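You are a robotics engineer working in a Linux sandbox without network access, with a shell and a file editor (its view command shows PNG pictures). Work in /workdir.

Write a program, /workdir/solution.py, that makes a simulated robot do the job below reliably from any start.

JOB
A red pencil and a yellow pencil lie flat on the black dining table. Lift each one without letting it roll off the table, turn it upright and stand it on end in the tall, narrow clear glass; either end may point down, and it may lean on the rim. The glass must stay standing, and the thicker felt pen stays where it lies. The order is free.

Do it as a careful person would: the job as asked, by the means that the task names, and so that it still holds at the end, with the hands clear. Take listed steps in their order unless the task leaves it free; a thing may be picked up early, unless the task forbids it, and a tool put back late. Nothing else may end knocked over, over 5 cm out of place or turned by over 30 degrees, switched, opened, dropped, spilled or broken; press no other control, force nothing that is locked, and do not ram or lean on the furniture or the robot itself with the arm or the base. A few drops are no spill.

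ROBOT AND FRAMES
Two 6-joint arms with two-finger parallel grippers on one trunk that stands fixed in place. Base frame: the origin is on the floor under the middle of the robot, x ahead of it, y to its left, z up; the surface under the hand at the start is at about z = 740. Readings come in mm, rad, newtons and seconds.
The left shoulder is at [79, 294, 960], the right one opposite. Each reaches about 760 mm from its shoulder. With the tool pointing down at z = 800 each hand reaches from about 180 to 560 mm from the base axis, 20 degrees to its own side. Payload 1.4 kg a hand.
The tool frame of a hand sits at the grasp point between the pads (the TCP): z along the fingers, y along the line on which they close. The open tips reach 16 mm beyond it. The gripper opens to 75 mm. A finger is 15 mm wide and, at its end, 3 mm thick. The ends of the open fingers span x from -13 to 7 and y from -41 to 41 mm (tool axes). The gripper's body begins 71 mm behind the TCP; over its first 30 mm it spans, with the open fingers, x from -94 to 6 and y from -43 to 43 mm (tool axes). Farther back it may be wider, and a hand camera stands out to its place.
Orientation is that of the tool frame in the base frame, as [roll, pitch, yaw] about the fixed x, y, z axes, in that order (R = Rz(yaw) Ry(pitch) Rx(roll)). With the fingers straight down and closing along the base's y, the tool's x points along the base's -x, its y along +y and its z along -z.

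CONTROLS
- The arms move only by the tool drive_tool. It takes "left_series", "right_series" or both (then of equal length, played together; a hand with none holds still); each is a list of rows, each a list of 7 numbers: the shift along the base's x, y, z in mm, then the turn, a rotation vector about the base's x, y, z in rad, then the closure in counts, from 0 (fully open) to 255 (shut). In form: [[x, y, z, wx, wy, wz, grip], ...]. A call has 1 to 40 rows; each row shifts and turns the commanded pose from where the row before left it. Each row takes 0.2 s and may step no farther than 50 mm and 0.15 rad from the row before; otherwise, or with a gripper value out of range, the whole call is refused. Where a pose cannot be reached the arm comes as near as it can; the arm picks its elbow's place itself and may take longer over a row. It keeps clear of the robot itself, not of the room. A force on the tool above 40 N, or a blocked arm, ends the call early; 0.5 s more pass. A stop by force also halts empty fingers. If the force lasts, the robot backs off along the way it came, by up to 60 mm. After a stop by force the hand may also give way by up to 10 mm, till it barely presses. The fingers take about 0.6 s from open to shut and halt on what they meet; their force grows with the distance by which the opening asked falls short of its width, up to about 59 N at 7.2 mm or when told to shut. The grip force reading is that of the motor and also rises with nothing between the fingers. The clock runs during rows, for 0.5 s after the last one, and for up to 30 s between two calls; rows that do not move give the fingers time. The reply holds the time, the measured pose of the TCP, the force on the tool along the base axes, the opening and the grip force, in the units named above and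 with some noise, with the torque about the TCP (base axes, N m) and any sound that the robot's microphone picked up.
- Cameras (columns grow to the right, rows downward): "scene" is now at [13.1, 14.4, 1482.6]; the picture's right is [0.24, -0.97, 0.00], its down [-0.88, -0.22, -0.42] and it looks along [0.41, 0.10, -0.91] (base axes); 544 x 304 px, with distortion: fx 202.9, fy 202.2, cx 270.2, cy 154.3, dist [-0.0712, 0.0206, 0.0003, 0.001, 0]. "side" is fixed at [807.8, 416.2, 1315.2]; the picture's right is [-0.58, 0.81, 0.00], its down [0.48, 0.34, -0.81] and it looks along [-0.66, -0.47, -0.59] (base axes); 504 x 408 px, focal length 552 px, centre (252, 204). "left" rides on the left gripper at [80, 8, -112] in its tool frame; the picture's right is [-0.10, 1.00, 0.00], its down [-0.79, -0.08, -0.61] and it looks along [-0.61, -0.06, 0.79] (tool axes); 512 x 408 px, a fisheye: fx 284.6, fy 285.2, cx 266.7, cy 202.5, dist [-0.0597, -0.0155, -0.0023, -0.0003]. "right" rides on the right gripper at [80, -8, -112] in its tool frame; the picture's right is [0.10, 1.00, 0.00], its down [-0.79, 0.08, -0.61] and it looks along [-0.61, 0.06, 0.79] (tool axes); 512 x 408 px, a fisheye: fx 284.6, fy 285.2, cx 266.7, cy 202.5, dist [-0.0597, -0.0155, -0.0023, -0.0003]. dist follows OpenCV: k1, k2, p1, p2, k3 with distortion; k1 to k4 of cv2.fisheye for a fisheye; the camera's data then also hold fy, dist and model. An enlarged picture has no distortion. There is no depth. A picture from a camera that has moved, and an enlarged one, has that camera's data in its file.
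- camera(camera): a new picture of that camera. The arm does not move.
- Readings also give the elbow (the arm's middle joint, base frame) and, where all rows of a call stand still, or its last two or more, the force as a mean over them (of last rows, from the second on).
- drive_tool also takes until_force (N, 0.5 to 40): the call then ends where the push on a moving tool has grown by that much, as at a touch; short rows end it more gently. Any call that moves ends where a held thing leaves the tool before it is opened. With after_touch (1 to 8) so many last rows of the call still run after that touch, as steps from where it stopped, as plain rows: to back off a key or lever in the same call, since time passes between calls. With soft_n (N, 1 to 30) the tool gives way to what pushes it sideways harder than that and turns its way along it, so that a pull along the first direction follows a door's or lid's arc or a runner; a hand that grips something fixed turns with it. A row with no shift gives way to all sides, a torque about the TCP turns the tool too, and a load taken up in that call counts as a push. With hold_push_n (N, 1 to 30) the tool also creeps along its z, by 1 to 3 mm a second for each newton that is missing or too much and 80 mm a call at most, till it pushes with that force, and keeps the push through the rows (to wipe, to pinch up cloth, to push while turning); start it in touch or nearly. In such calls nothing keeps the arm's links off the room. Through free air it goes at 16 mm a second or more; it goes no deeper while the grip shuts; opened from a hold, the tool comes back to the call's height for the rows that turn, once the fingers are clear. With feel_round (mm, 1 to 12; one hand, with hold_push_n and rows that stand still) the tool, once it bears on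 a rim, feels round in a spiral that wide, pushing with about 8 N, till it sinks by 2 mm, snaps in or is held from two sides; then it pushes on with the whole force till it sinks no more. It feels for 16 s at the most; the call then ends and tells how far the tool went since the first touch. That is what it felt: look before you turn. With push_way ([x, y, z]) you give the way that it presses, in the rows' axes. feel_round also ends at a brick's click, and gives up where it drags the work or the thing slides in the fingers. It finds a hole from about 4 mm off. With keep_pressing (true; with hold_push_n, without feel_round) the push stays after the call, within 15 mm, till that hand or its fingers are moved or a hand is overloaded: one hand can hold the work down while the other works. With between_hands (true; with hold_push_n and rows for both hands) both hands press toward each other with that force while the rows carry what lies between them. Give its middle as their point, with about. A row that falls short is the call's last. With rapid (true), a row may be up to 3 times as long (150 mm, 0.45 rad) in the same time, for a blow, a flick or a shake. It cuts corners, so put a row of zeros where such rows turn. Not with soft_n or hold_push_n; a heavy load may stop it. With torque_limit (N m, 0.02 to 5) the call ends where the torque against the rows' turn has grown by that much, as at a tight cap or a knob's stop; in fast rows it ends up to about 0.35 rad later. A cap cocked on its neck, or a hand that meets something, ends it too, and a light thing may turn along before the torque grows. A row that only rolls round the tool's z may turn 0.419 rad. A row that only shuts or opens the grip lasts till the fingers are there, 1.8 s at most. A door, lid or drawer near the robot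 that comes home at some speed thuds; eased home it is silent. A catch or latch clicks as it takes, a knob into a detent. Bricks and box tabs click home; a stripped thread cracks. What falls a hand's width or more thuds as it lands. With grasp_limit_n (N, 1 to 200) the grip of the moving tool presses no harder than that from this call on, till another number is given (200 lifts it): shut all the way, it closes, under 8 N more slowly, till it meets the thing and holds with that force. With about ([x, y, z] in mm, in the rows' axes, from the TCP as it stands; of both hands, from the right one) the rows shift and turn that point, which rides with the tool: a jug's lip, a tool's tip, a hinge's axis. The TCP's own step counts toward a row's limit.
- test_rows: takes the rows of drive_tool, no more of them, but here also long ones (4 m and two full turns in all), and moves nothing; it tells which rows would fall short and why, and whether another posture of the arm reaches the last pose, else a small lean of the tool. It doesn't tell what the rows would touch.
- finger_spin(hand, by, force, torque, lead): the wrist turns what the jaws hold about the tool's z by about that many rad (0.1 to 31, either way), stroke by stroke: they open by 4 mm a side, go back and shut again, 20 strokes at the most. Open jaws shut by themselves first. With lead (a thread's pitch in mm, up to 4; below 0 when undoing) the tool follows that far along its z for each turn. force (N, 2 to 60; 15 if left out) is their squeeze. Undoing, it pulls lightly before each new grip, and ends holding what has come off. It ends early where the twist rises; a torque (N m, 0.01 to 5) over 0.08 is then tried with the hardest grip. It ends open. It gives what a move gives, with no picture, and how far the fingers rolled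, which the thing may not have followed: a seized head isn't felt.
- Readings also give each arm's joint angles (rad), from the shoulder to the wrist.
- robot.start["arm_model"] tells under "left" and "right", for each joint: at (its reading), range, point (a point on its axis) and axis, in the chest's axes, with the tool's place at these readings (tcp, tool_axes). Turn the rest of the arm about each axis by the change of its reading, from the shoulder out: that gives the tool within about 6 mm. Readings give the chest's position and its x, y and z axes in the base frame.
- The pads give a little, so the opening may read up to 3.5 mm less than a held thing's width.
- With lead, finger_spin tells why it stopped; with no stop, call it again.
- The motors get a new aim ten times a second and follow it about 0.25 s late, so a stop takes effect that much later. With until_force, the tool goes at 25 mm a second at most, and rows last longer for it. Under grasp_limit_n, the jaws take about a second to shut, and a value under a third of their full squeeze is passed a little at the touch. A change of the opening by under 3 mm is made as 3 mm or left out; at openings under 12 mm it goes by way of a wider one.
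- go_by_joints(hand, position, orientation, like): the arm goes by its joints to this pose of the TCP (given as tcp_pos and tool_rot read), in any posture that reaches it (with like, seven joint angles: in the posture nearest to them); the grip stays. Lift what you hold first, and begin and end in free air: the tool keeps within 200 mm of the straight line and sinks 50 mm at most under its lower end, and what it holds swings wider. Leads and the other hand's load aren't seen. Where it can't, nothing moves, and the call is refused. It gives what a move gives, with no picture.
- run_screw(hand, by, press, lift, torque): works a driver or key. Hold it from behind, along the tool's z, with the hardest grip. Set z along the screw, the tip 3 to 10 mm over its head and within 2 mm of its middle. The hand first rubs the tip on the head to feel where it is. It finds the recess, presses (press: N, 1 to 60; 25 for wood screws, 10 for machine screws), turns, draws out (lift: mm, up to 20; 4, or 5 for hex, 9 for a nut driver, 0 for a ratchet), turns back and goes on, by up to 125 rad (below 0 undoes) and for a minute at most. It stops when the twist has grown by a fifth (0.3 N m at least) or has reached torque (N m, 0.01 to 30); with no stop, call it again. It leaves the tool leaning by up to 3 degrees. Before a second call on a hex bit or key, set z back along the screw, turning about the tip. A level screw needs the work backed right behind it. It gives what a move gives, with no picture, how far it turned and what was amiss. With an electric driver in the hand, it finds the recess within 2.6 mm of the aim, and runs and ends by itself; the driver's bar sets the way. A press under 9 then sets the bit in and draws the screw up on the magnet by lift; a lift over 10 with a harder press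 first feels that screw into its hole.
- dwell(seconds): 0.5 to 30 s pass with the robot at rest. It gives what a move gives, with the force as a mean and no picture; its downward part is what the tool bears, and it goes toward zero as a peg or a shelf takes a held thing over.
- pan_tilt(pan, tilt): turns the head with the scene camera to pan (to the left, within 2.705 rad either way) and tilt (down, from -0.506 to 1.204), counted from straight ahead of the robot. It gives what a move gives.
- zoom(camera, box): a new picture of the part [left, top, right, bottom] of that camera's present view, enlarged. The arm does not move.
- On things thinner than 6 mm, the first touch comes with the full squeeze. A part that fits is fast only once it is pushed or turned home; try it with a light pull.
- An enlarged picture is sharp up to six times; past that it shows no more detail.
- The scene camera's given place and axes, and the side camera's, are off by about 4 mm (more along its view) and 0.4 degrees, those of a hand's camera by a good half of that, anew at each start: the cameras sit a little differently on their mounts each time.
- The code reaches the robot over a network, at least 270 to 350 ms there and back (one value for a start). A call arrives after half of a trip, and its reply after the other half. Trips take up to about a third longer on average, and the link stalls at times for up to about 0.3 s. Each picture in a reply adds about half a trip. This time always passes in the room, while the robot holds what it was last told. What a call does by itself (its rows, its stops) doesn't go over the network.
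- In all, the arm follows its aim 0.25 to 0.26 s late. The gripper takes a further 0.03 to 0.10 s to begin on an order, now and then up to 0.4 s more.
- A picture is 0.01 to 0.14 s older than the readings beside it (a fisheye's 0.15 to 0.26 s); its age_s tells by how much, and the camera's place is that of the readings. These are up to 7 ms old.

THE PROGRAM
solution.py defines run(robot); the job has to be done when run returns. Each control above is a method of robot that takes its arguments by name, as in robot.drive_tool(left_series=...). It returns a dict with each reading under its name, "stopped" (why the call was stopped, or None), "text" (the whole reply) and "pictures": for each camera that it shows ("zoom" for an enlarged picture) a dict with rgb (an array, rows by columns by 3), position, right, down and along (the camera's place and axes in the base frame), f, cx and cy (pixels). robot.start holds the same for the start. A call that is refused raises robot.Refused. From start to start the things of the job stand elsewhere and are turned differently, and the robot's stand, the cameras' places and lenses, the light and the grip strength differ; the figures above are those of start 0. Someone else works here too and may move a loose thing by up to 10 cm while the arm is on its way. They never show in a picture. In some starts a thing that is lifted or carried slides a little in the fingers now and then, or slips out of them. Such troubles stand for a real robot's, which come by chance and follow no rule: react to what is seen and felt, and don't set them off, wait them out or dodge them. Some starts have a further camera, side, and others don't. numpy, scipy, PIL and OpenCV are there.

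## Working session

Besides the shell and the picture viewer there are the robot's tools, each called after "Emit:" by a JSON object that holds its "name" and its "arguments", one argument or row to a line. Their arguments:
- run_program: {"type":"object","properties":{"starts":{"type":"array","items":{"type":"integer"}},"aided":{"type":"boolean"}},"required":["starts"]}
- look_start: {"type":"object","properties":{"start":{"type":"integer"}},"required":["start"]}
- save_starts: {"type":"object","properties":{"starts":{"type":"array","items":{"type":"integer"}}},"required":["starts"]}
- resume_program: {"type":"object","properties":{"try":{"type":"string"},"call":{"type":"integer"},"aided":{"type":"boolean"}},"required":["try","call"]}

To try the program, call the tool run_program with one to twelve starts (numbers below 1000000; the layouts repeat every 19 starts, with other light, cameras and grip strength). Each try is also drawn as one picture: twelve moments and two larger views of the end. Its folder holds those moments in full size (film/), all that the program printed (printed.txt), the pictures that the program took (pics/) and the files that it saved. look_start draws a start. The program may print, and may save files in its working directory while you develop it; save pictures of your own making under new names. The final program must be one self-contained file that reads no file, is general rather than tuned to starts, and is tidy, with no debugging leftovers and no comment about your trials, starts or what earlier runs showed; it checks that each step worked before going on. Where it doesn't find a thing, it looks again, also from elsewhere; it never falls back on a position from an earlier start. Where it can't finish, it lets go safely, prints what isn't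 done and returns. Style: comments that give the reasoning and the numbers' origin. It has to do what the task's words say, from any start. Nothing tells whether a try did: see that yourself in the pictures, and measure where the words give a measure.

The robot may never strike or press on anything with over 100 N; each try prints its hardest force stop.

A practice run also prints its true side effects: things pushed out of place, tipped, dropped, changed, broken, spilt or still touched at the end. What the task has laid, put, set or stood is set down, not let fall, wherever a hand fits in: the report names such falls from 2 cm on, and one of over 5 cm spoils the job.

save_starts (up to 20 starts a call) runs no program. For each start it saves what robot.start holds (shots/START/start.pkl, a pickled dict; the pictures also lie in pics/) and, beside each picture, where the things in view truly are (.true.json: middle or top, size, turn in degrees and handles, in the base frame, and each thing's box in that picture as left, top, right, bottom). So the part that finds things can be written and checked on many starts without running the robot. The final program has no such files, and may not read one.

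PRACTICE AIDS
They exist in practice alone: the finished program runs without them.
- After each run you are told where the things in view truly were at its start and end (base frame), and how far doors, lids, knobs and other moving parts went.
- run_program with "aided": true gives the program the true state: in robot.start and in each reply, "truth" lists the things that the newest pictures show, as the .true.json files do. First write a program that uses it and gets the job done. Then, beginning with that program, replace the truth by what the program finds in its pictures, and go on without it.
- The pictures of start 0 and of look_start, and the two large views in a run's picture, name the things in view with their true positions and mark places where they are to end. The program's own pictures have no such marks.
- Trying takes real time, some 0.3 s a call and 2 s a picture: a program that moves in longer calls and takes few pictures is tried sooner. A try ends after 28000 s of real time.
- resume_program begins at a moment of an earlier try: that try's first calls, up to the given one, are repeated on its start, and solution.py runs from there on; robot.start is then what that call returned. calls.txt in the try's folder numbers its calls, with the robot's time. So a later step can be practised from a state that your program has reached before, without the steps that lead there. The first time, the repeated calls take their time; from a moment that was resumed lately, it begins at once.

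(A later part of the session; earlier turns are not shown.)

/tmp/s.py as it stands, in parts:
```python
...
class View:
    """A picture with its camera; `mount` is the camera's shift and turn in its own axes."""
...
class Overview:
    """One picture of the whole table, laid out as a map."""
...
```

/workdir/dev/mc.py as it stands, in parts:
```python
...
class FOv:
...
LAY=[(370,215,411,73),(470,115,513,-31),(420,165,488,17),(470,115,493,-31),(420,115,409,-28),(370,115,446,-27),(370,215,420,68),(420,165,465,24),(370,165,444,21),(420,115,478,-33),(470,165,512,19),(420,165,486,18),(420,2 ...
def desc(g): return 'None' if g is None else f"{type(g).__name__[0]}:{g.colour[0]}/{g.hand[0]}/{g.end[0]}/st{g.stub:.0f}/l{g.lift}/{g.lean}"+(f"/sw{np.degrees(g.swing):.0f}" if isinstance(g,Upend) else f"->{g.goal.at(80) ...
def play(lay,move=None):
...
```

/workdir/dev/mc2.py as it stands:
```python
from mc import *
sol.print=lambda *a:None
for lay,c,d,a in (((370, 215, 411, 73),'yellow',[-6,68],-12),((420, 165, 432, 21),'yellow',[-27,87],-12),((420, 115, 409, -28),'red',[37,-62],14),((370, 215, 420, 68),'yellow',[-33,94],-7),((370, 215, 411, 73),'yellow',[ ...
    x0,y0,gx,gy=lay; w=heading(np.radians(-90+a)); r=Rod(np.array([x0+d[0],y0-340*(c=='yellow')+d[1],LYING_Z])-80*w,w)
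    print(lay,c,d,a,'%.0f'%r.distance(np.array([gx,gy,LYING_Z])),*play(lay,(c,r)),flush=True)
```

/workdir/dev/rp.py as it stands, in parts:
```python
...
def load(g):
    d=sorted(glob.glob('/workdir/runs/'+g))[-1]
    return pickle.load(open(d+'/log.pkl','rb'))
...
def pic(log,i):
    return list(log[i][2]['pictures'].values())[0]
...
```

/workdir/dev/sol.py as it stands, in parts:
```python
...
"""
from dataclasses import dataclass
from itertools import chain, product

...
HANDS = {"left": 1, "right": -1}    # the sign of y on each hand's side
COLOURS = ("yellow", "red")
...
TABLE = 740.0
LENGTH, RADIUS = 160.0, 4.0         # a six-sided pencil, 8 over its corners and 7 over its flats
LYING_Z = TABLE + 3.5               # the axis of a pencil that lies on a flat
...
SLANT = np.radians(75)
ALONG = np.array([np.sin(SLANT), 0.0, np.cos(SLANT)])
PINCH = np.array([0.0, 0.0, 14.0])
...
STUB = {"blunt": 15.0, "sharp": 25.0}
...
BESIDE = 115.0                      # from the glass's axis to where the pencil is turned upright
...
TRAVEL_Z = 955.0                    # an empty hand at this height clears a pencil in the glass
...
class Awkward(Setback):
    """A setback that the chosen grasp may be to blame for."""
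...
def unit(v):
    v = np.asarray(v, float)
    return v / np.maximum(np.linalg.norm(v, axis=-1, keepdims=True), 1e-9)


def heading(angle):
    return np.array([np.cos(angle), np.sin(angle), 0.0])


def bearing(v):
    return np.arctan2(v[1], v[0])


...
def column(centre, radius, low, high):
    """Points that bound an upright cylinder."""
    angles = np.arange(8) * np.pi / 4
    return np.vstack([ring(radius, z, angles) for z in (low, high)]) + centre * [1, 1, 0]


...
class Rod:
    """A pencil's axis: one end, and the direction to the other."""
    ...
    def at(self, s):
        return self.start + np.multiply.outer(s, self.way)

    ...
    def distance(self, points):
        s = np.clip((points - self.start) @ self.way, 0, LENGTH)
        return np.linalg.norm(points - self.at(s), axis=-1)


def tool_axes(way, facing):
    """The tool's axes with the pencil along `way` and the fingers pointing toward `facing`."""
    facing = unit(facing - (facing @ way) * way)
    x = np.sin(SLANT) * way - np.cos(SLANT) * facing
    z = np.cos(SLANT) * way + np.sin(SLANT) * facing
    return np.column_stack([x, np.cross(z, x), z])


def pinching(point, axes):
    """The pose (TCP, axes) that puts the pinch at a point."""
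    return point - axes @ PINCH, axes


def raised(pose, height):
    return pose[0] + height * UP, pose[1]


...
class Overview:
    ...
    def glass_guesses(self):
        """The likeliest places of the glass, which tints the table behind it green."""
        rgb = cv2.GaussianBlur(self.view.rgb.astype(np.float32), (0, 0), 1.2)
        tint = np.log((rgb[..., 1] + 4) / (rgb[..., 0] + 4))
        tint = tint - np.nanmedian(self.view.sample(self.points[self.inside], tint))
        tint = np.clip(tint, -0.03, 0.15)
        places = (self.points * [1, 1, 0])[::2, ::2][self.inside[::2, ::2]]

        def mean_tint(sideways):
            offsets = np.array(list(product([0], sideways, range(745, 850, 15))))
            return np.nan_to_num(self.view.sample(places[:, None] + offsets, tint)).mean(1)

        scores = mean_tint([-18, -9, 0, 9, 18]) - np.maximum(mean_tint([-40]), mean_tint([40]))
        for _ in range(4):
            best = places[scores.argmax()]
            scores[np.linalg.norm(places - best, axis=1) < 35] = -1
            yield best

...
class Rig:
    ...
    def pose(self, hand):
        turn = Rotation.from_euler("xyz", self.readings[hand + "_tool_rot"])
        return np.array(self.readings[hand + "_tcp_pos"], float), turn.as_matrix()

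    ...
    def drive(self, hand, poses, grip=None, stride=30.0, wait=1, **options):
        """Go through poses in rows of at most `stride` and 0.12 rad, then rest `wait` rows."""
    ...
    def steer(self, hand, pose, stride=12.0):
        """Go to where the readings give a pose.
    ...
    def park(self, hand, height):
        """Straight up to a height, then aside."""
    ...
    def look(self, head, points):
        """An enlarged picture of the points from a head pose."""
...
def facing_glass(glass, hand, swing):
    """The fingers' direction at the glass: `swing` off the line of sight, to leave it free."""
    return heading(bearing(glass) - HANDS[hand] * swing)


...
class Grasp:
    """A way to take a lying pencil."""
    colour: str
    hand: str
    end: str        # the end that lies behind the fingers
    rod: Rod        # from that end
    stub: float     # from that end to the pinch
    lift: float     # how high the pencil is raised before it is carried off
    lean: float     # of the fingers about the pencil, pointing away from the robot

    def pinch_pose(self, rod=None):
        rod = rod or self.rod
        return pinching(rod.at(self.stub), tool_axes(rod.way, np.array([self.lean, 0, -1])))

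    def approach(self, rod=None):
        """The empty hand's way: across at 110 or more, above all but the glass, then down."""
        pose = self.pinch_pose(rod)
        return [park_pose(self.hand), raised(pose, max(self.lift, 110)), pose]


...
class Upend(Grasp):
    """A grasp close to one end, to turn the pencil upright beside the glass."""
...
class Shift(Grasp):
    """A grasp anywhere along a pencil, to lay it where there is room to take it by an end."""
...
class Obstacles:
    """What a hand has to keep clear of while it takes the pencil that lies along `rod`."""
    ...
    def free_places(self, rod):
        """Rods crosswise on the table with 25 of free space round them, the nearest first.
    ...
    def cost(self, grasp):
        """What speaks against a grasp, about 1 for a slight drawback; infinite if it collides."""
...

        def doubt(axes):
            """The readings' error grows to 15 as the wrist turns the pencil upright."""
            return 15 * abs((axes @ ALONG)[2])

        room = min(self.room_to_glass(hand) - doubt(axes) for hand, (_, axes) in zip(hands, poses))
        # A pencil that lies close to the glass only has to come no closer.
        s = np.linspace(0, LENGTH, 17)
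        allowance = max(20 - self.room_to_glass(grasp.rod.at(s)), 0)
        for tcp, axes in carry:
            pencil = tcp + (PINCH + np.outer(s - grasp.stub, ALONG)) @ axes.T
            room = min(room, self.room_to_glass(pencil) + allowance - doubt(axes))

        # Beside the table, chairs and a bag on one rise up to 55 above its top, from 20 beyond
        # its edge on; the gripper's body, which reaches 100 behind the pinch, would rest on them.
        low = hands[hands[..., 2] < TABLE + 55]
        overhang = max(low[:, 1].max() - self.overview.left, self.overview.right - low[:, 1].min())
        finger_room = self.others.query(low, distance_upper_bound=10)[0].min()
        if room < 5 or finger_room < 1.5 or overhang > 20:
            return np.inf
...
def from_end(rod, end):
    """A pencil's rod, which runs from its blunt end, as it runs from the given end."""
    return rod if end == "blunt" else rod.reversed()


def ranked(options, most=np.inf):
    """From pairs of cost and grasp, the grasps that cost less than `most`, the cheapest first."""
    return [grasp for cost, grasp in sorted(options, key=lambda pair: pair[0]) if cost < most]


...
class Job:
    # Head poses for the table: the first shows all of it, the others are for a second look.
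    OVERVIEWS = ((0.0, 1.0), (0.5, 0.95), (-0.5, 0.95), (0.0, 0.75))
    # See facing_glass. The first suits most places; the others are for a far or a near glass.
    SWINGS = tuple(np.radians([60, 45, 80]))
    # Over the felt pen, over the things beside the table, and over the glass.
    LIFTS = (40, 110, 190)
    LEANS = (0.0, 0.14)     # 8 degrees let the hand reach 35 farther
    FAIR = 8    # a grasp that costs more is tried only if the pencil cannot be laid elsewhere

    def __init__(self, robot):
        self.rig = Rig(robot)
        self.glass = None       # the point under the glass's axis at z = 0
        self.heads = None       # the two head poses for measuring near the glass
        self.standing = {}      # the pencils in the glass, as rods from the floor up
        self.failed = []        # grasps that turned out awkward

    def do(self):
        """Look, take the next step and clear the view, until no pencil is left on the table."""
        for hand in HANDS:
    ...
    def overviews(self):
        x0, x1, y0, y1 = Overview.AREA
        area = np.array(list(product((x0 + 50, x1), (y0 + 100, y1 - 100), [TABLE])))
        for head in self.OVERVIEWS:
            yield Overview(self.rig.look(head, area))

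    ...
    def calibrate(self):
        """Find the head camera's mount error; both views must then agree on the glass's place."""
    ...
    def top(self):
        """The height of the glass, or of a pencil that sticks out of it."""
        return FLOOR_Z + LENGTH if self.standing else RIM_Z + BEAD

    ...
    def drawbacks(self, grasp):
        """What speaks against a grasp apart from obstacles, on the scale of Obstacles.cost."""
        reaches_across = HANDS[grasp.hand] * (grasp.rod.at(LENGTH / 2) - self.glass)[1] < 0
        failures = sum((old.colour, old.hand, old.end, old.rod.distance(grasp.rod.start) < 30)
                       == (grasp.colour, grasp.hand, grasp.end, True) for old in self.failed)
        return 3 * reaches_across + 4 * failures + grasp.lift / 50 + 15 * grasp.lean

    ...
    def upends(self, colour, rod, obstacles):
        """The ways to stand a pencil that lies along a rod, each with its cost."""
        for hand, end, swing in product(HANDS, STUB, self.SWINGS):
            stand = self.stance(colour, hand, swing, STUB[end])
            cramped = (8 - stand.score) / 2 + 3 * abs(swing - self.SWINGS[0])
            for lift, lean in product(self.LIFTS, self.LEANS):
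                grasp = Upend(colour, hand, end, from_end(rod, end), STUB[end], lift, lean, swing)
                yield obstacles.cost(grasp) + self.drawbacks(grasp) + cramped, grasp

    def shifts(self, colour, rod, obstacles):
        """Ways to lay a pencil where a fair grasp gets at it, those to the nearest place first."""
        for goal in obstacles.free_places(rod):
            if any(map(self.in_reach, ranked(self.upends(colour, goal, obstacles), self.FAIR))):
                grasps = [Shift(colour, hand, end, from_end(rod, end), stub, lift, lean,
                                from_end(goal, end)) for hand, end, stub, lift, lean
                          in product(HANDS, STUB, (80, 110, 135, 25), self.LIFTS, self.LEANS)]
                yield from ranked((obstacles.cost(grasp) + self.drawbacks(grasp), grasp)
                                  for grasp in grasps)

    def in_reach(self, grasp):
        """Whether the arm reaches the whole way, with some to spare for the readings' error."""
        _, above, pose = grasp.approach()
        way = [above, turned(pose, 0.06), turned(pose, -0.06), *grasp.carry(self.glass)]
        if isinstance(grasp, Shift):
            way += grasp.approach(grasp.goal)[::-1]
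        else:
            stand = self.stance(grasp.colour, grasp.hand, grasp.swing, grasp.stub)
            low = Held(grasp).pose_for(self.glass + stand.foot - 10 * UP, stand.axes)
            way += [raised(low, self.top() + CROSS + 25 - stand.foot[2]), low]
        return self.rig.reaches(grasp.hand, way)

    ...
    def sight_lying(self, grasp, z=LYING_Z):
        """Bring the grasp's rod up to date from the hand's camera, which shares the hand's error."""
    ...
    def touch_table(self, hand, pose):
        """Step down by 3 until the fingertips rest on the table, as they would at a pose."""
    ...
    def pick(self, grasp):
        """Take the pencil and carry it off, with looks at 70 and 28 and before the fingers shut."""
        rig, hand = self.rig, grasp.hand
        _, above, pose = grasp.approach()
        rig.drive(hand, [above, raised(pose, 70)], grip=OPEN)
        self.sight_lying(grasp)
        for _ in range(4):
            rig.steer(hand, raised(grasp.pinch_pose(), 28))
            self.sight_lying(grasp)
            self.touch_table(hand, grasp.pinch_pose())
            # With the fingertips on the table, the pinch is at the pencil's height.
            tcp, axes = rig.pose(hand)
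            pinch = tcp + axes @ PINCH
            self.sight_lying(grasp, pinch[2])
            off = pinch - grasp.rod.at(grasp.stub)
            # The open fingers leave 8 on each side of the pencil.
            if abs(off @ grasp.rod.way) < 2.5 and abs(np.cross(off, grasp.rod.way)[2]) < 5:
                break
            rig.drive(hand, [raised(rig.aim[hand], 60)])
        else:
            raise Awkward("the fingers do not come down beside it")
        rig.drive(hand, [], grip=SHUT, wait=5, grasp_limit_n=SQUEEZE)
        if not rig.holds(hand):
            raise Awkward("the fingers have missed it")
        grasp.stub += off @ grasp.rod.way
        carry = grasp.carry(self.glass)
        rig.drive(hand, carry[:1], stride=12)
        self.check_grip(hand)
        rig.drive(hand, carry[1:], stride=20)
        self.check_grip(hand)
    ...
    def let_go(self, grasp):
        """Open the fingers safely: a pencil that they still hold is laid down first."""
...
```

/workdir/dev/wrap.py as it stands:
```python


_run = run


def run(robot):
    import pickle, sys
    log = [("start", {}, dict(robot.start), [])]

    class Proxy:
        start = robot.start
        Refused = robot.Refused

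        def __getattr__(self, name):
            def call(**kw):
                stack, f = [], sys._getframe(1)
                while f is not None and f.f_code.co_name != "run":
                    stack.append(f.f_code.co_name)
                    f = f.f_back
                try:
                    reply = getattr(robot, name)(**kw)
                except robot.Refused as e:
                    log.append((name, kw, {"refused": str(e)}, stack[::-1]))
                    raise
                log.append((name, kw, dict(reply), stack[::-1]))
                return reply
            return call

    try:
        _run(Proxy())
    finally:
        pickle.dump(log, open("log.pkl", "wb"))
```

Emit:
{"name": "run_program", "arguments": {
  "starts": [130,133,137,139,143,140],
  "aided": true
}}

```text
start 130: the program ran to its end; ended at 369 s after 252 calls; force stops 0; side effects: none; picture: runs/014_start130/film.png
truly, at the start (base frame, mm): coloured pencil middle [420.0, 165.0, 744.0], turned -90.0 degrees; tall glass top [490.0, -5.0, 749.0], turned -90.0 degrees; coloured pencil middle [420.0, -175.0, 744.0], turned -90.0 degrees; tall glass middle [490.0, -5.0, 810.0], turned -90.0 degrees; felt pen middle [590.0, -155.0, 746.0], turned -90.0 degrees
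truly, at the end (base frame, mm): coloured pencil middle [496.0, -17.0, 828.0], turned -57.0 degrees; tall glass top [490.0, -5.0, 749.0], turned -90.0 degrees; coloured pencil middle [508.0, -2.0, 829.0], turned 11.0 degrees; tall glass middle [490.0, -5.0, 810.0], turned -90.0 degrees; felt pen middle [590.0, -155.0, 746.0], turned -90.0 degrees
red pencil: it is no longer where it was
yellow pencil: stopped in row 5 (right hand): the held thing left the tool
red pencil: stopped in row 5 (left hand): the held thing left the tool
red pencil: stopped in row 6 (left hand): the held thing left the tool
Both pencils stand in the glass.

start 133: the program ran to its end; ended at 206 s after 131 calls; force stops 0; side effects: none; picture: runs/014_start133/film.png
truly, at the start (base frame, mm): coloured pencil middle [370.0, 215.0, 744.0], turned -90.0 degrees; tall glass top [411.0, 73.0, 749.0], turned 2.0 degrees; coloured pencil middle [370.0, -125.0, 744.0], turned -90.0 degrees; tall glass middle [411.0, 73.0, 810.0], turned 2.0 degrees; felt pen middle [540.0, -105.0, 746.0], turned -90.0 degrees
truly, at the end (base frame, mm): coloured pencil middle [428.0, 69.0, 829.0], turned 165.0 degrees; tall glass top [411.0, 73.0, 749.0], turned 2.0 degrees; coloured pencil middle [417.0, 87.0, 828.0], turned 32.0 degrees; tall glass middle [411.0, 73.0, 810.0], turned 2.0 degrees; felt pen middle [540.0, -105.0, 746.0], turned -90.0 degrees
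Both pencils stand in the glass.

start 137: the program ran to its end; ended at 354 s after 269 calls; force stops 0; side effects: none; picture: runs/014_start137/film.png
truly, at the start (base frame, mm): coloured pencil middle [420.0, 115.0, 744.0], turned -90.0 degrees; tall glass top [409.0, -28.0, 749.0], turned -93.0 degrees; coloured pencil middle [420.0, -225.0, 744.0], turned -90.0 degrees; tall glass middle [409.0, -28.0, 810.0], turned -93.0 degrees; felt pen middle [590.0, -205.0, 746.0], turned -90.0 degrees
truly, at the end (base frame, mm): coloured pencil middle [413.0, -40.0, 827.0], turned 130.0 degrees; tall glass top [409.0, -28.0, 749.0], turned -93.0 degrees; coloured pencil middle [425.0, -19.0, 829.0], turned 29.0 degrees; tall glass middle [409.0, -28.0, 810.0], turned -93.0 degrees; felt pen middle [590.0, -205.0, 746.0], turned -90.0 degrees
red pencil: stopped in row 17 (left hand): the held thing left the tool
Both pencils stand in the glass.

start 139: the program ran to its end; ended at 217 s after 141 calls; force stops 0; side effects: none; picture: runs/014_start139/film.png
truly, at the start (base frame, mm): coloured pencil middle [370.0, 215.0, 744.0], turned -90.0 degrees; tall glass top [420.0, 68.0, 749.0], turned -2.0 degrees; coloured pencil middle [370.0, -125.0, 744.0], turned -90.0 degrees; tall glass middle [420.0, 68.0, 810.0], turned -2.0 degrees; felt pen middle [540.0, -105.0, 746.0], turned -90.0 degrees
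truly, at the end (base frame, mm): coloured pencil middle [437.0, 62.0, 829.0], turned 162.0 degrees; tall glass top [420.0, 68.0, 749.0], turned -2.0 degrees; coloured pencil middle [430.0, 77.0, 828.0], turned 29.0 degrees; tall glass middle [420.0, 68.0, 810.0], turned -2.0 degrees; felt pen middle [540.0, -105.0, 746.0], turned -90.0 degrees
Both pencils stand in the glass.

start 143: the program ran to its end; ended at 210 s after 131 calls; force stops 0; side effects: none; picture: runs/014_start143/film.png
truly, at the start (base frame, mm): coloured pencil middle [470.0, 165.0, 744.0], turned -90.0 degrees; tall glass top [512.0, 19.0, 749.0], turned -88.0 degrees; coloured pencil middle [470.0, -175.0, 744.0], turned -90.0 degrees; tall glass middle [512.0, 19.0, 810.0], turned -88.0 degrees; felt pen middle [640.0, -155.0, 746.0], turned -90.0 degrees; backpack middle [600.0, 389.0, 622.0]
truly, at the end (base frame, mm): coloured pencil middle [528.0, 12.0, 829.0], turned 154.0 degrees; tall glass top [512.0, 19.0, 749.0], turned -88.0 degrees; coloured pencil middle [524.0, 21.0, 828.0], turned -21.0 degrees; tall glass middle [512.0, 19.0, 810.0], turned -88.0 degrees; felt pen middle [640.0, -155.0, 746.0], turned -90.0 degrees
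Both pencils stand in the glass.

start 140: the program ran to its end; ended at 230 s after 153 calls; force stops 0; side effects: none; picture: runs/014_start140/film.png
truly, at the start (base frame, mm): coloured pencil middle [420.0, 165.0, 744.0], turned -90.0 degrees; tall glass top [465.0, 24.0, 749.0], turned -179.0 degrees; coloured pencil middle [420.0, -175.0, 744.0], turned -90.0 degrees; tall glass middle [465.0, 24.0, 810.0], turned -179.0 degrees; felt pen middle [590.0, -155.0, 746.0], turned -90.0 degrees
truly, at the end (base frame, mm): coloured pencil middle [481.0, 17.0, 829.0], turned 152.0 degrees; tall glass top [465.0, 24.0, 749.0], turned -179.0 degrees; coloured pencil middle [472.0, 37.0, 828.0], turned 33.0 degrees; tall glass middle [465.0, 24.0, 810.0], turned -179.0 degrees; felt pen middle [590.0, -155.0, 746.0], turned -90.0 degrees
red pencil: it is no longer where it was
Both pencils stand in the glass.
```

```bash
cd /workdir; python dev/tr.py '014_start137' 36 300 100 | grep -v -e touch_table -e park -e stand.insert -e look_at_glass| cut -c1-190 | awk '/test /{n++; if(n>6 && $0 !~ /every row/) next} {print}' | head -70
```

```text
37 came pick.sight_lying [420 115 744]y-90t0 [ 420 -225  744]y-90t0
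38 driv pick l n5 g255 p[423.6 181.7 759.7] lag[5.9 0.7 8.3] w6.6 F[-1.6  0.7  3.9] 
39 driv pick l n5 g255 p[417.2 181.8 789.9] lag[-3.5  0.3 -7.1] w6.6 F[ 0.9  0.5 -3.1] 
40 driv pick l n31 g255 p[421.8  96.5 900.8] lag[ 66.7   9.9 -46.5] w0.0 F[-0.3  0.5  0.1] stopped in row 17 (left hand): the held thing left the tool; the comma
41 driv let_go l n3 g170 p[421.9  96.7 900.9] lag[0.1 0.2 0.1] w24.8 F[-0.8 -0.3 -0.9] 
50 zoom take_stock.overviews [447 135 744]y-170t120 [ 420 -225  744]y-90t0
51 zoom take_stock.on_table [447 135 744]y-170t120 [ 420 -225  744]y-90t0
52 zoom take_stock.on_table [447 135 744]y-170t120 [ 420 -225  744]y-90t0
53 test choose_grasp.in_reach.reaches left hand would fall short: row 1, 2, 3, 4, 5 (row 1: joint 4 at its end (1 is at the shoulder); sho
54 test choose_grasp.in_reach.reaches left hand would fall short: row 1, 2, 3, 4, 5 (row 1: joint 4 at its end (1 is at the shoulder); sho
55 test choose_grasp.in_reach.reaches left hand would fall short: row 1, 2, 3, 4, 5 (row 1: joint 4 at its end (1 is at the shoulder); sho
56 test choose_grasp.in_reach.reaches left hand would fall short: row 1, 2, 3, 4, 5, 6 (row 1: joint 4 at its end (1 is at the shoulder); 
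57 test choose_grasp.in_reach.reaches every row is in reach
58 driv pick r n17 g170 p[ 424.9 -285.3  829.1] lag[ 3.  -0.8  2.1] w24.5 F[ 0.  -0.4  2.4] 
59 came pick.sight_lying [447 135 744]y-170t120 [ 420 -225  744]y-90t0
60 driv pick.steer r n5 g170 p[ 418.2 -283.3  783.4] lag[2.3 0.  0.5] w24.5 F[-1.9  1.1  2.1] 
61 came pick.sight_lying [447 135 744]y-170t120 [ 420 -225  744]y-90t0
71 came pick.sight_lying [447 135 744]y-170t120 [ 420 -225  744]y-90t0
72 driv pick r n5 g255 p[ 419.4 -283.3  755.6] lag[2.9 0.2 5. ] w6.3 F[-4.1 -0.1  2.9] 
73 driv pick r n5 g255 p[ 417.1 -281.8  790.1] lag[-2.2  1.4 -6.9] w6.3 F[-0.5 -0.3 -2.1] 
74 driv pick r n31 g255 p[ 316.6 -111.7  937.6] lag[ 2.2  1.5 -1. ] w6.3 F[0.7 2.3 0.7] 
76 zoom stand.hover.sight_held [447 135 744]y-170t120 [ 321 -101  879]y-72t91
78 zoom stand.hover.sight_held [447 135 744]y-170t120 [ 321 -101  879]y-72t91
79 driv stand.hover.rise r n7 g255 p[ 315.  -111.3 1064.2] lag[ 0.6  1.9 -4.5] w6.3 F[ 1.2 -1.1 -2.9] 
80 driv stand.hover r n8 g255 p[ 421.2  -30.6 1067.5] lag[ 0.2 -1.3 -1.9] w6.3 F[-2.  -3.2 -1.8] 
81 driv stand.hover.steer r n4 g255 p[ 421.5  -29.  1048.5] lag[ 0.6 -1.   3.1] w6.3 F[ 1.1 -0.4  1.8] 
82 zoom stand.hover.sight_held [447 135 744]y-170t120 [424 -25 988]y17t84
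84 zoom stand.hover.sight_held [447 135 744]y-170t120 [424 -25 987]y17t84
100 driv stand r n4 g180 p[421.1 -26.4 889.3] lag[3.7 3.3 4. ] w22.4 F[-0.7 -0.2  1.8] 
101 driv stand r n9 g180 p[377.  -51.6 921. ] lag[4.5 2.6 0.5] w22.4 F[ 3.1  2.4 -1.7] 
109 zoom take_stock.overviews [447 135 744]y-170t120 [425 -19 829]y29t83
110 zoom take_stock.on_table [447 135 744]y-170t120 [425 -19 829]y29t83
111 test choose_grasp.in_reach.reaches left hand would fall short: row 1, 2, 3, 4, 5 (row 1: joint 4 at its end (1 is at the shoulder); sho
147 test choose_grasp.shifts.in_reach.reaches every row is in reach
172 test choose_grasp.in_reach.reaches every row is in reach
173 driv pick l n12 g170 p[425.6 133.7 833.6] lag[2.7 3.1 6.6] w24.8 F[-0.5  0.5  1.2] 
174 came pick.sight_lying [447 135 744]y-170t120 [425 -19 829]y29t83
175 driv pick.steer l n6 g170 p[421.9 124.1 784.3] lag[5.1 1.8 5.9] w24.8 F[-0.3  0.2  0.7] 
176 came pick.sight_lying [447 135 744]y-170t120 [425 -19 829]y29t83
184 came pick.sight_lying [447 135 744]y-170t120 [425 -19 829]y29t83
185 driv pick l n4 g170 p[412.8 126.  804.6] lag[ 0.3  2.1 -6.6] w24.8 F[-1.7  1.  -1.1] 
186 driv pick.steer l n3 g170 p[421.8 124.1 797.6] lag[ 4.1 -0.7  6. ] w24.8 F[-1.5  0.6  1.3] 
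187 came pick.sight_lying [447 135 744]y-170t120 [425 -19 829]y29t83
196 came pick.sight_lying [447 135 744]y-170t120 [425 -19 829]y29t83
197 driv pick l n5 g255 p[418.1 125.2 757.5] lag[ 3.4 -2.7  9.5] w6.6 F[-2.7  1.3  3.2] 
198 driv pick l n6 g255 p[414.6 126.9 789.2] lag[-2.5 -1.3 -7.8] w6.6 F[-2.6  1.6 -1.3] 
199 driv pick l n13 g255 p[438.   84.2 792.5] lag[-2.   1.1 -4.5] w6.6 F[ 2.5  0.2 -2.2] 
200 driv let_go.lay_down l n3 g255 p[443.2  82.3 791.6] lag[ 3.2 -0.8  6.6] w6.6 F[0.3 0.3 1.5] 
206 driv let_go l n3 g170 p[438.5  84.2 761.6] lag[1.7 0.4 5.2] w24.8 F[-1.4  0.3  1.1] 
215 zoom take_stock.overviews [436 117 744]y-92t120 [425 -19 829]y29t83
216 zoom take_stock.on_table [436 117 744]y-92t120 [425 -19 829]y29t83
217 test choose_grasp.in_reach.reaches every row is in reach
218 driv pick l n16 g170 p[443.9 188.7 831.2] lag[2.  2.7 4.2] w24.8 F[0.3 0.4 1.2] 
219 came pick.sight_lying [436 117 744]y-92t120 [425 -19 829]y29t83
220 driv pick.steer l n5 g170 p[440.7 185.1 785.4] lag[1.4 2.5 4.6] w24.8 F[-2.1  1.2  2.3] 
221 came pick.sight_lying [436 117 744]y-92t120 [425 -19 829]y29t83
229 came pick.sight_lying [436 117 744]y-92t120 [425 -19 829]y29t83
230 driv pick l n5 g255 p[442.5 184.2 759.7] lag[3.6 0.5 7.2] w6.6 F[-0.4  1.1  2.8] 
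231 driv pick l n5 g255 p[436.2 185.  789.4] lag[-3.6  0.1 -7.6] w6.6 F[ 1.   1.  -2.4] 
232 driv pick l n31 g255 p[354.1  84.8 950.5] lag[-1.  -1.8  2.3] w6.6 F[ 2.6 -0.7  0.7] 
234 zoom stand.hover.sight_held [363  77 873]y96t92 [425 -19 829]y29t83
236 zoom stand.hover.sight_held [363  77 873]y96t92 [425 -19 829]y29t83
237 driv stand.hover.rise l n9 g255 p[ 354.    84.9 1107.8] lag[-1.1 -1.7 -5.6] w6.6 F[-1.4 -0.6 -3.5] 
238 driv stand.hover l n8 g255 p[ 389.8  -25.7 1110. ] lag[-3.6  1.4 -3.5] w6.6 F[-2.9  3.9 -3.2] 
239 driv stand.hover.steer l n3 g255 p[ 394.8  -28.6 1096. ] lag[-2.3 -0.1  5. ] w6.6 F[0.5 0.  2.4] 
240 zoom stand.hover.sight_held [ 405  -34 1017]y83t94 [425 -19 829]y29t83
242 zoom stand.hover.sight_held [ 405  -34 1016]y84t94 [425 -19 829]y29t83
260 driv stand l n4 g180 p[393.9 -27.  909.3] lag[-0.1 -0.2  3.9] w21.7 F[ 1.2 -0.6  1.6] 
261 driv stand l n9 g180 p[372.4  17.9 936.5] lag[ 1.2 -2.8  0.4] w21.7 F[ 2.2 -3.4 -1.1] 
269 zoom take_stock.overviews [413 -40 827]y130t93 [425 -19 829]y29t83
```

```bash
cd /workdir/dev; cp sol.py sol_v2.py; python - <<'EOF'
s=open('sol.py').read()
def rep(a,b,n=1):
    global s
    assert s.count(a)==n,(s.count(a),a)
    s=s.replace(a,b)
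rep("from dataclasses import dataclass\nfrom itertools import chain, product","from dataclasses import dataclass, replace\nfrom itertools import chain, islice, product")
rep('''def tool_axes(way, facing):
    """The tool's axes with the pencil along `way` and the fingers pointing toward `facing`."""
    facing = unit(facing - (facing @ way) * way)
    x = np.sin(SLANT) * way - np.cos(SLANT) * facing
    z = np.cos(SLANT) * way + np.sin(SLANT) * facing
''','''def tool_axes(way, facing, slant=SLANT):
    """The tool's axes with the pencil along `way` and the fingers pointing toward `facing`."""
    facing = unit(facing - (facing @ way) * way)
    x = np.sin(slant) * way - np.cos(slant) * facing
    z = np.cos(slant) * way + np.sin(slant) * facing
''')
rep('''    lean: float     # of the fingers about the pencil, pointing away from the robot

    def pinch_pose(self, rod=None):
        rod = rod or self.rod
        return pinching(rod.at(self.stub), tool_axes(rod.way, np.array([self.lean, 0, -1])))
''','''    lean: float     # of the fingers about the pencil, pointing away from the robot
    slant: float    # between the fingers and the pencil

    def pinch_pose(self, rod=None):
        rod = rod or self.rod
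        axes = tool_axes(rod.way, np.array([self.lean, 0, -1]), self.slant)
        return pinching(rod.at(self.stub), axes)
''')
rep('''        def doubt(axes):
            """The readings' error grows to 15 as the wrist turns the pencil upright."""
            return 15 * abs((axes @ ALONG)[2])
''','''        along = grasp.rod.way @ grasp.pinch_pose()[1]

        def doubt(axes):
            """The readings' error grows to 15 as the wrist turns the pencil upright."""
            return 15 * abs((axes @ along)[2])
''')
rep("np.outer(s - grasp.stub, ALONG)) @ axes.T\n            room","np.outer(s - grasp.stub, along)) @ axes.T\n            room")
rep('''                grasp = Upend(colour, hand, end, from_end(rod, end), STUB[end], lift, lean, swing)
''','''                grasp = Upend(colour, hand, end, from_end(rod, end), STUB[end], lift, lean, SLANT,
                              swing)
''')
old=s[s.index("    def shifts(self"):s.index("    def in_reach(self")]
new='''    def shifts(self, colour, rod, obstacles):
        """Ways to lay a pencil where a fair grasp gets at it, the best hold on it first."""
        def fair(goal):
            return any(map(self.in_reach, ranked(self.upends(colour, goal, obstacles), self.FAIR)))

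        def rated(grasps):
            return ranked((obstacles.cost(g) + self.drawbacks(g), g) for g in grasps)

        goals = list(islice(filter(fair, obstacles.free_places(rod)), 3))
        holds = (Shift(colour, hand, end, from_end(rod, end), *rest, goal=from_end(rod, end))
                 for hand, end, *rest
                 in product(HANDS, STUB, self.STUBS, self.LIFTS, self.LEANS, self.SLANTS))
        for hold in filter(self.in_reach, rated(holds)):
            yield from rated(replace(hold, goal=from_end(goal, end))
                             for goal in goals for end in STUB)

'''
s=s.replace(old,new)
rep('''    LEANS = (0.0, 0.14)     # 8 degrees let the hand reach 35 farther
''','''    LEANS = (0.0, 0.14)     # 8 degrees let the hand reach 35 farther
    # A pencil that is only to be laid elsewhere may be held anywhere and at any slant.
    STUBS = (85, 110, 135, 25)
    SLANTS = tuple(np.radians([90, 70, 110]))
''')
open('sol.py','w').write(s)
m=open('mc.py').read()
m=m.replace('''f"->{g.goal.at(80)[:2]}")''','''f"/{np.degrees(g.slant):.0f}->{g.goal.at(80)[:2]}")''')
open('mc.py','w').write(m)
EOF
cat > mc3.py <<'EOF'
from mc import *
sol.print=lambda *a:None
rng=np.random.default_rng(int(sys.argv[1])); harsh=sys.argv[3]=='h'
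for _ in range(int(sys.argv[2])):
    while True:
        lay=LAY[rng.integers(len(LAY))]; c=COLOURS[rng.integers(2)]; x0,y0,gx,gy=lay
        hand='left' if c=='red' else 'right'; G=np.array([gx,gy,0.]); share=rng.uniform(0.2,1 if harsh else 0.7)
        f=facing_glass(G,hand,np.radians(60)); first=np.radians(270 if c=='red' else 90); last=bearing(-f)%(2*np.pi)
        mid=(1-share)*np.array([x0,y0-340*(c=='yellow'),0])+share*(G-BESIDE*f)
        w=heading(rng.uniform(0,6.283) if harsh else first+share*(last-first)+rng.normal(0,0.3))
        if c=='yellow': w=-w
        mid=mid+np.r_[rng.normal(0,50 if harsh else 28,2),LYING_Z]
        r=Rod(mid-80*w,w); o=FOv(x0,y0,[]); e=r.at(np.array([0,160.]))
        if r.distance(np.array([gx,gy,LYING_Z]))>28 and e[:,1].max()<o.left+10 and e[:,1].min()>o.right-10 and e[:,0].min()>o.near-10 and o.pen.distance(r.at(np.arange(0,160,5.))).min()>10: break
    print(lay,c,mid[:2],'%.0f'%np.degrees(bearing(w)),'d%.0f'%r.distance(np.array([gx,gy,LYING_Z])),*play(lay,(c,r)),flush=True)
EOF
export OMP_NUM_THREADS=1 OPENBLAS_NUM_THREADS=1; (timeout 500 python mc2.py > mc2.txt 2>&1 &) ; timeout 500 python mc3.py 1 25 n > mc3.txt 2>&1; cat mc2.txt mc3.txt
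```

```text
(370, 215, 411, 73) yellow [-6, 68] -12 60 U:r/l/b/st15/l40/0.0/sw60 moved S:y/r/b/st85/l40/0.0/110->[ 370. -125.] U:y/r/s/st25/l40/0.0/sw60 27 14s
(420, 165, 432, 21) yellow [-27, 87] -12 38 U:r/l/b/st15/l40/0.0/sw60 moved S:y/r/b/st110/l190/0.0/110->[ 390. -175.] U:y/r/s/st25/l40/0.0/sw60 20 13s
(420, 115, 409, -28) red [37, -62] 14 66 moved U:y/r/s/st25/l40/0.0/sw45 S:r/l/s/st135/l40/0.0/110->[450. 111.] U:r/l/b/st15/l40/0.0/sw60 10 11s
(370, 215, 420, 68) yellow [-33, 94] -7 76 U:r/l/b/st15/l40/0.0/sw60 moved S:y/r/b/st110/l40/0.0/110->[ 340. -125.] U:y/r/s/st25/l40/0.0/sw60 31 14s
(370, 215, 411, 73) yellow [0, 100] -12 31 U:r/l/b/st15/l40/0.0/sw60 moved S:y/r/b/st135/l190/0.0/110->[ 370. -125.] U:y/r/s/st25/l40/0.0/sw60 20 13s
(370, 215, 420, 68) yellow [5, 100] 0 47 U:r/l/b/st15/l40/0.0/sw60 moved U:y/r/s/st25/l40/0.0/sw60 3 4s
(420, 165, 432, 21) red [45, -90] 12 44 moved U:y/r/s/st25/l40/0.0/sw45 S:r/l/b/st25/l40/0.0/70->[480. 161.] U:r/l/b/st15/l40/0.0/sw60 8 12s
(420, 165, 432, 21) red [-25, -95] 12 26 moved U:y/r/s/st25/l40/0.0/sw45 None 39 12s
(470, 165, 512, 19) red [5, -99] 0 37 moved U:y/r/s/st25/l40/0.0/sw45 S:r/l/b/st25/l40/0.14/70->[470. 161.] U:r/l/b/st15/l40/0.0/sw60 8 12s
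(370, 165, 444, 21) red [342. 158.] 176 d134 moved U:r/l/b/st15/l40/0.0/sw60 U:y/r/s/st25/l40/0.0/sw60 3 4s
(420, 165, 432, 21) yellow [ 405. -109.] 14 d120 U:r/l/b/st15/l40/0.0/sw60 moved S:y/r/s/st85/l40/0.0/90->[ 420. -175.] U:y/r/s/st25/l40/0.0/sw60 47 15s
(420, 165, 432, 21) red [392. 129.] -172 d113 moved U:y/r/s/st25/l40/0.0/sw45 S:r/l/b/st85/l40/0.0/90->[360. 161.] U:r/l/b/st15/l40/0.0/sw60 41 14s
(420, 165, 488, 17) yellow [ 402. -158.] -54 d172 U:r/l/b/st15/l40/0.0/sw60 moved U:y/r/b/st15/l40/0.0/sw60 3 4s
(370, 215, 411, 73) red [387. 121.] -115 d42 moved U:y/r/s/st25/l40/0.0/sw45 S:r/l/b/st25/l40/0.14/70->[370. 211.] U:r/l/b/st15/l40/0.0/sw60 8 11s
(470, 115, 513, -31) red [472. 101.] -169 d137 moved U:y/r/s/st25/l40/0.0/sw45 S:r/l/b/st85/l40/0.0/90->[440. 111.] U:r/l/b/st15/l40/0.0/sw60 53 15s
(420, 115, 409, -28) yellow [ 439. -155.] -22 d107 U:r/l/b/st15/l40/0.0/sw60 moved S:y/r/s/st85/l40/0.0/90->[ 450. -225.] U:y/r/b/st15/l40/0.0/sw60 38 15s
(420, 165, 465, 24) yellow [ 421. -127.] -47 d135 U:r/l/b/st15/l40/0.0/sw60 moved U:y/r/s/st25/l40/0.0/sw60 3 4s
(420, 165, 562, 19) red [434. 138.] -165 d149 U:y/r/b/st15/l40/0.0/sw60 moved S:r/l/b/st85/l40/0.0/90->[420. 161.] U:r/l/b/st15/l40/0.0/sw60 49 16s
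(420, 165, 486, 18) red [439. 161.] 176 d140 moved U:y/r/s/st25/l40/0.0/sw45 S:r/l/b/st85/l40/0.0/90->[420. 161.] U:r/l/b/st15/l40/0.0/sw60 49 15s
(420, 215, 567, 72) red [429. 224.] -120 d195 U:y/r/b/st15/l40/0.0/sw60 moved U:r/l/s/st25/l40/0.0/sw60 3 5s
(470, 115, 493, -31) red [417.  79.] 173 d100 moved U:y/r/s/st25/l40/0.0/sw45 S:r/l/b/st110/l40/0.0/110->[410. 111.] U:r/l/s/st25/l40/0.0/sw60 24 14s
(470, 165, 540, -5) yellow [ 445. -132.] -29 d157 U:r/l/b/st15/l40/0.0/sw60 moved U:y/r/b/st15/l40/0.0/sw60 3 4s
(420, 165, 465, 24) yellow [ 370. -118.] 3 d139 U:r/l/b/st15/l40/0.0/sw60 moved S:y/r/s/st85/l40/0.0/90->[ 360. -175.] U:y/r/s/st25/l40/0.0/sw60 52 17s
(370, 215, 411, 73) yellow [392. -60.] -0 d133 U:r/l/b/st15/l40/0.0/sw60 moved S:y/r/s/st85/l40/0.0/90->[ 400. -125.] U:y/r/b/st15/l40/0.0/sw60 59 17s
(370, 165, 444, 21) red [375. 121.] 147 d57 moved U:y/r/s/st25/l40/0.0/sw45 S:r/l/b/st110/l40/0.0/110->[340. 161.] U:r/l/s/st25/l40/0.0/sw60 12 12s
(420, 115, 409, -28) yellow [ 343. -141.] -33 d131 U:r/l/b/st15/l40/0.0/sw60 moved U:y/r/b/st15/l110/0.0/sw60 3 4s
(420, 165, 562, 19) red [455. 164.] -132 d176 U:y/r/b/st15/l40/0.0/sw60 moved U:r/l/s/st25/l40/0.0/sw60 4 4s
(420, 215, 567, 72) yellow [454. -59.] -29 d170 moved U:y/r/b/st15/l40/0.0/sw60 U:r/l/b/st15/l40/0.0/sw60 3 4s
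(470, 165, 512, 19) yellow [ 424. -118.] -11 d151 U:r/l/b/st15/l40/0.0/sw60 moved S:y/r/s/st85/l40/0.0/90->[ 410. -175.] U:y/r/b/st15/l40/0.0/sw60 63 17s
(420, 165, 488, 17) yellow [448. -84.] 4 d97 U:r/l/b/st15/l40/0.0/sw60 moved S:y/r/s/st135/l40/0.0/110->[ 450. -175.] U:y/r/b/st15/l40/0.0/sw60 19 14s
(420, 165, 490, -5) red [473. 141.] -161 d144 moved U:y/r/s/st25/l40/0.0/sw45 S:r/l/b/st85/l40/0.0/90->[420. 161.] U:r/l/b/st15/l40/0.0/sw60 50 16s
(370, 115, 446, -27) yellow [ 398. -190.] -45 d149 U:r/l/b/st15/l40/0.0/sw60 moved U:y/r/s/st25/l40/0.0/sw60 3 4s
(420, 165, 488, 17) yellow [ 397. -119.] -20 d159 U:r/l/b/st15/l40/0.0/sw60 moved U:y/r/b/st15/l40/0.0/sw60 3 4s
(420, 165, 465, 24) red [427. 211.] 145 d144 moved U:y/r/s/st25/l40/0.0/sw45 S:r/l/b/st85/l40/0.0/90->[390. 161.] U:r/l/b/st15/l40/0.0/sw60 42 15s
```

```bash
cd /workdir/dev; cat > t26.py <<'EOF'
from rp import *
for d in sorted(glob.glob('/workdir/runs/01[0124]_*')):
    log=load(d.split('/')[-1]); i=[i for i,e in enumerate(log) if e[0]=='zoom'][0]
    o=Overview(View(pic(log,i))); v=cv2.medianBlur(np.nan_to_num(o.rgb).min(2).astype(np.uint8),15)*o.inside*(o.points[...,0]<600)
    k=np.unravel_index(v.argmax(),v.shape); print(d[-3:],v.max(),o.points[k][:2],end=' | ')
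EOF
python t26.py
```

```text
126 160 [598. 324.] | 128 181 [598. 294.] | 129 155 [596. 300.] | 130 198 [598. 290.] | 131 164 [552. 222.] | 132 167 [598. 286.] | 133 203 [598. 322.] | 134 177 [592. 254.] | 135 153 [598. 282.] | 136 194 [588. 262.] | 137 173 [598. 234.] | 138 228 [572. 258.] | 139 220 [598. 322.] | 140 228 [598. 276.] | 141 204 [568. 292.] | 142 212 [598. 240.] | 140 227 [598. 272.] | 143 174 [586. 298.] | 144 201 [596. 284.] | 145 217 [596. 324.] | 146 176 [598. 276.] | 147 243 [596. 286.] | 130 198 [598. 290.] | 133 203 [598. 322.] | 137 173 [598. 234.] | 139 218 [598. 320.] | 140 228 [598. 276.] | 143 174 [588. 296.] | 
```

```bash
cd /workdir; cat > dev/glare2.py <<'EOF'


def _do(self):
    rig = self.rig
    for hand in HANDS:
        rig.park(hand, TRAVEL_Z)
    self.calibrate()

    def true_rods():
        t = rig.robot.camera(camera="scene")["truth"]
        out = {}
        for colour, p in zip(("red", "yellow"), [p for p in t if p["name"] == "coloured pencil"]):
            w = heading(np.radians(p["yaw"]))
            out[colour] = Rod(np.r_[p["centre"][:2], LYING_Z] - 80 * w, w)
        return out

    plan = [("red", 500, 240, -140), ("red", 510, 250, 170), ("red", 530, 230, -90), ("red", 340, 230, -90),
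            ("yellow", 340, -20, -90), ("yellow", 440, 200, -90), ("yellow", 500, 240, -140), ("yellow", 510, 250, 175), ("yellow", 530, 230, -90),
            ("yellow", 500, 170, -160), ("yellow", 450, 170, -120)]
    for colour, x, y, yaw in plan:
        rod = true_rods()[colour]
        views = list(islice(self.overviews(), 2))
        ends = rod.at(np.array([-10, LENGTH + 10]))
        rig.look(rig.head, np.vstack([column(end, 25, TABLE, TABLE) for end in ends]))
        obstacles = Obstacles(self.glass, self.top(), views[0], rod)
        w = heading(np.radians(yaw))
        goal = Rod(np.array([x, y, LYING_Z]) - 80 * w, w)
        gs = [Shift(colour, hand, end, from_end(rod, end), stub, lift, lean, slant, from_end(goal, e2))
              for hand, end, e2, stub, lift, lean, slant in product(HANDS, STUB, STUB, (85, 110), (40, 190), self.LEANS, self.SLANTS)]
        g = next(filter(self.in_reach, ranked((obstacles.cost(g) + self.drawbacks(g), g) for g in gs)), None)
        if g is None:
            print("none", colour, x, y, yaw)
            continue
        try:
            self.pick(g)
            g.rod = g.goal
        except Setback as e:
            print(colour, x, y, yaw, g.hand, g.stub, round(np.degrees(g.slant)), e)
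        self.let_go(g)
        rig.park(g.hand, TRAVEL_Z)


Job.do = _do
EOF
python - <<'EOF'
s=open('/workdir/dev/sol.py').read()
def rep(a,b,n=1):
    global s
    assert s.count(a)==n,(s.count(a),a)
    s=s.replace(a,b)
old=s[s.index("        for _ in range(4):\n            rig.steer(hand, raised(grasp.pinch_pose(), 28))"):s.index("        else:\n            raise Awkward(\"the fingers do not come down beside it\")")]
new='''        rig.steer(hand, raised(grasp.pinch_pose(), 28))
        self.sight_lying(grasp)
        for _ in range(4):
            self.touch_table(hand, grasp.pinch_pose())
            # With the fingertips on the table, the pinch is at the pencil's height.
            tcp, axes = rig.pose(hand)
            pinch = tcp + axes @ PINCH
            self.sight_lying(grasp, pinch[2])
            off = pinch - grasp.rod.at(grasp.stub)
            # The open fingers leave 8 on each side of the pencil.
            if (abs(off @ grasp.rod.way) < (3 if isinstance(grasp, Upend) else 8)
                    and abs(np.cross(off, grasp.rod.way)[2]) < 5):
                break
            rig.drive(hand, [raised(rig.aim[hand], 60), raised(grasp.pinch_pose(), 28)], stride=15)
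'''
s=s.replace(old,new)
open('/workdir/dev/sol.py','w').write(s)
EOF
cat dev/sol.py dev/glare2.py dev/wrap.py > solution.py
```

```text
(no output)
```

Emit:
{"name": "run_program", "arguments": {
  "starts": [147,138,145],
  "aided": true
}}

```text
start 147: the program ran to its end; ended at 597 s after 460 calls; force stops 0; side effects: none; picture: runs/015_start147/film.png
truly, at the start (base frame, mm): coloured pencil middle [420.0, 165.0, 744.0], turned -90.0 degrees; tall glass top [432.0, 21.0, 749.0], turned -177.0 degrees; coloured pencil middle [420.0, -175.0, 744.0], turned -90.0 degrees; tall glass middle [432.0, 21.0, 810.0], turned -177.0 degrees; felt pen middle [590.0, -155.0, 746.0], turned -90.0 degrees
truly, at the end (base frame, mm): coloured pencil middle [533.0, 225.0, 744.0], turned 91.0 degrees; tall glass top [432.0, 21.0, 749.0], turned -177.0 degrees; coloured pencil middle [453.0, 173.0, 744.0], turned -119.0 degrees; tall glass middle [432.0, 21.0, 810.0], turned -177.0 degrees; felt pen middle [590.0, -155.0, 746.0], turned -90.0 degrees
left hand, on its way aside: the arm falls short
left hand, on its way aside: the arm falls short
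red 340 230 -90 left 84.36426615803484 90 the arm falls short
left hand, on its way aside: the arm falls short
left hand, on its way aside: the arm falls short
left hand, on its way aside: the arm falls short
left hand, on its way aside: the arm falls short
yellow 500 170 -160 left 85 90 the fingers have missed it
left hand, on its way aside: the arm falls short
Not done: the yellow pencil is not seen standing in the glass.
Not done: the red pencil is not seen standing in the glass.

start 138: the program ran to its end; ended at 574 s after 411 calls; force stops 0; side effects: none; picture: runs/015_start138/film.png
truly, at the start (base frame, mm): coloured pencil middle [370.0, 115.0, 744.0], turned -90.0 degrees; tall glass top [446.0, -27.0, 749.0], turned 89.0 degrees; coloured pencil middle [370.0, -225.0, 744.0], turned -90.0 degrees; tall glass middle [446.0, -27.0, 810.0], turned 89.0 degrees; felt pen middle [540.0, -205.0, 746.0], turned -90.0 degrees
truly, at the end (base frame, mm): coloured pencil middle [340.0, 230.0, 744.0], turned 89.0 degrees; tall glass top [446.0, -27.0, 749.0], turned 89.0 degrees; coloured pencil middle [449.0, 172.0, 744.0], turned -120.0 degrees; felt pen middle [540.0, -205.0, 746.0], turned -90.0 degrees; tall glass middle [446.0, -27.0, 810.0], turned 89.0 degrees; backpack middle [500.0, 357.0, 621.0]
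red 500 240 -140 left 85 110 it is no longer where it was
left hand, on its way aside: the arm falls short
left hand, on its way aside: the arm falls short
left hand, on its way aside: the arm falls short
Not done: the yellow pencil is not seen standing in the glass.
Not done: the red pencil is not seen standing in the glass.

start 145: the program ran to its end; ended at 643 s after 486 calls; force stops 0; side effects: none; picture: runs/015_start145/film.png
truly, at the start (base frame, mm): coloured pencil middle [420.0, 215.0, 744.0], turned -90.0 degrees; tall glass top [567.0, 72.0, 749.0], turned -90.0 degrees; coloured pencil middle [420.0, -125.0, 744.0], turned -90.0 degrees; tall glass middle [567.0, 72.0, 810.0], turned -90.0 degrees; felt pen middle [590.0, -105.0, 746.0], turned -90.0 degrees
truly, at the end (base frame, mm): coloured pencil middle [344.0, 226.0, 744.0], turned 89.0 degrees; tall glass top [567.0, 72.0, 749.0], turned -90.0 degrees; coloured pencil middle [453.0, 165.0, 744.0], turned -122.0 degrees; tall glass middle [567.0, 72.0, 810.0], turned -90.0 degrees; felt pen middle [590.0, -105.0, 746.0], turned -90.0 degrees
left hand, on its way aside: the arm falls short
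left hand, on its way aside: the arm falls short
left hand, on its way aside: the arm falls short
left hand, on its way aside: the arm falls short
left hand, on its way aside: the arm falls short
left hand, on its way aside: the arm falls short
Not done: the yellow pencil is not seen standing in the glass.
Not done: the red pencil is not seen standing in the glass.
```

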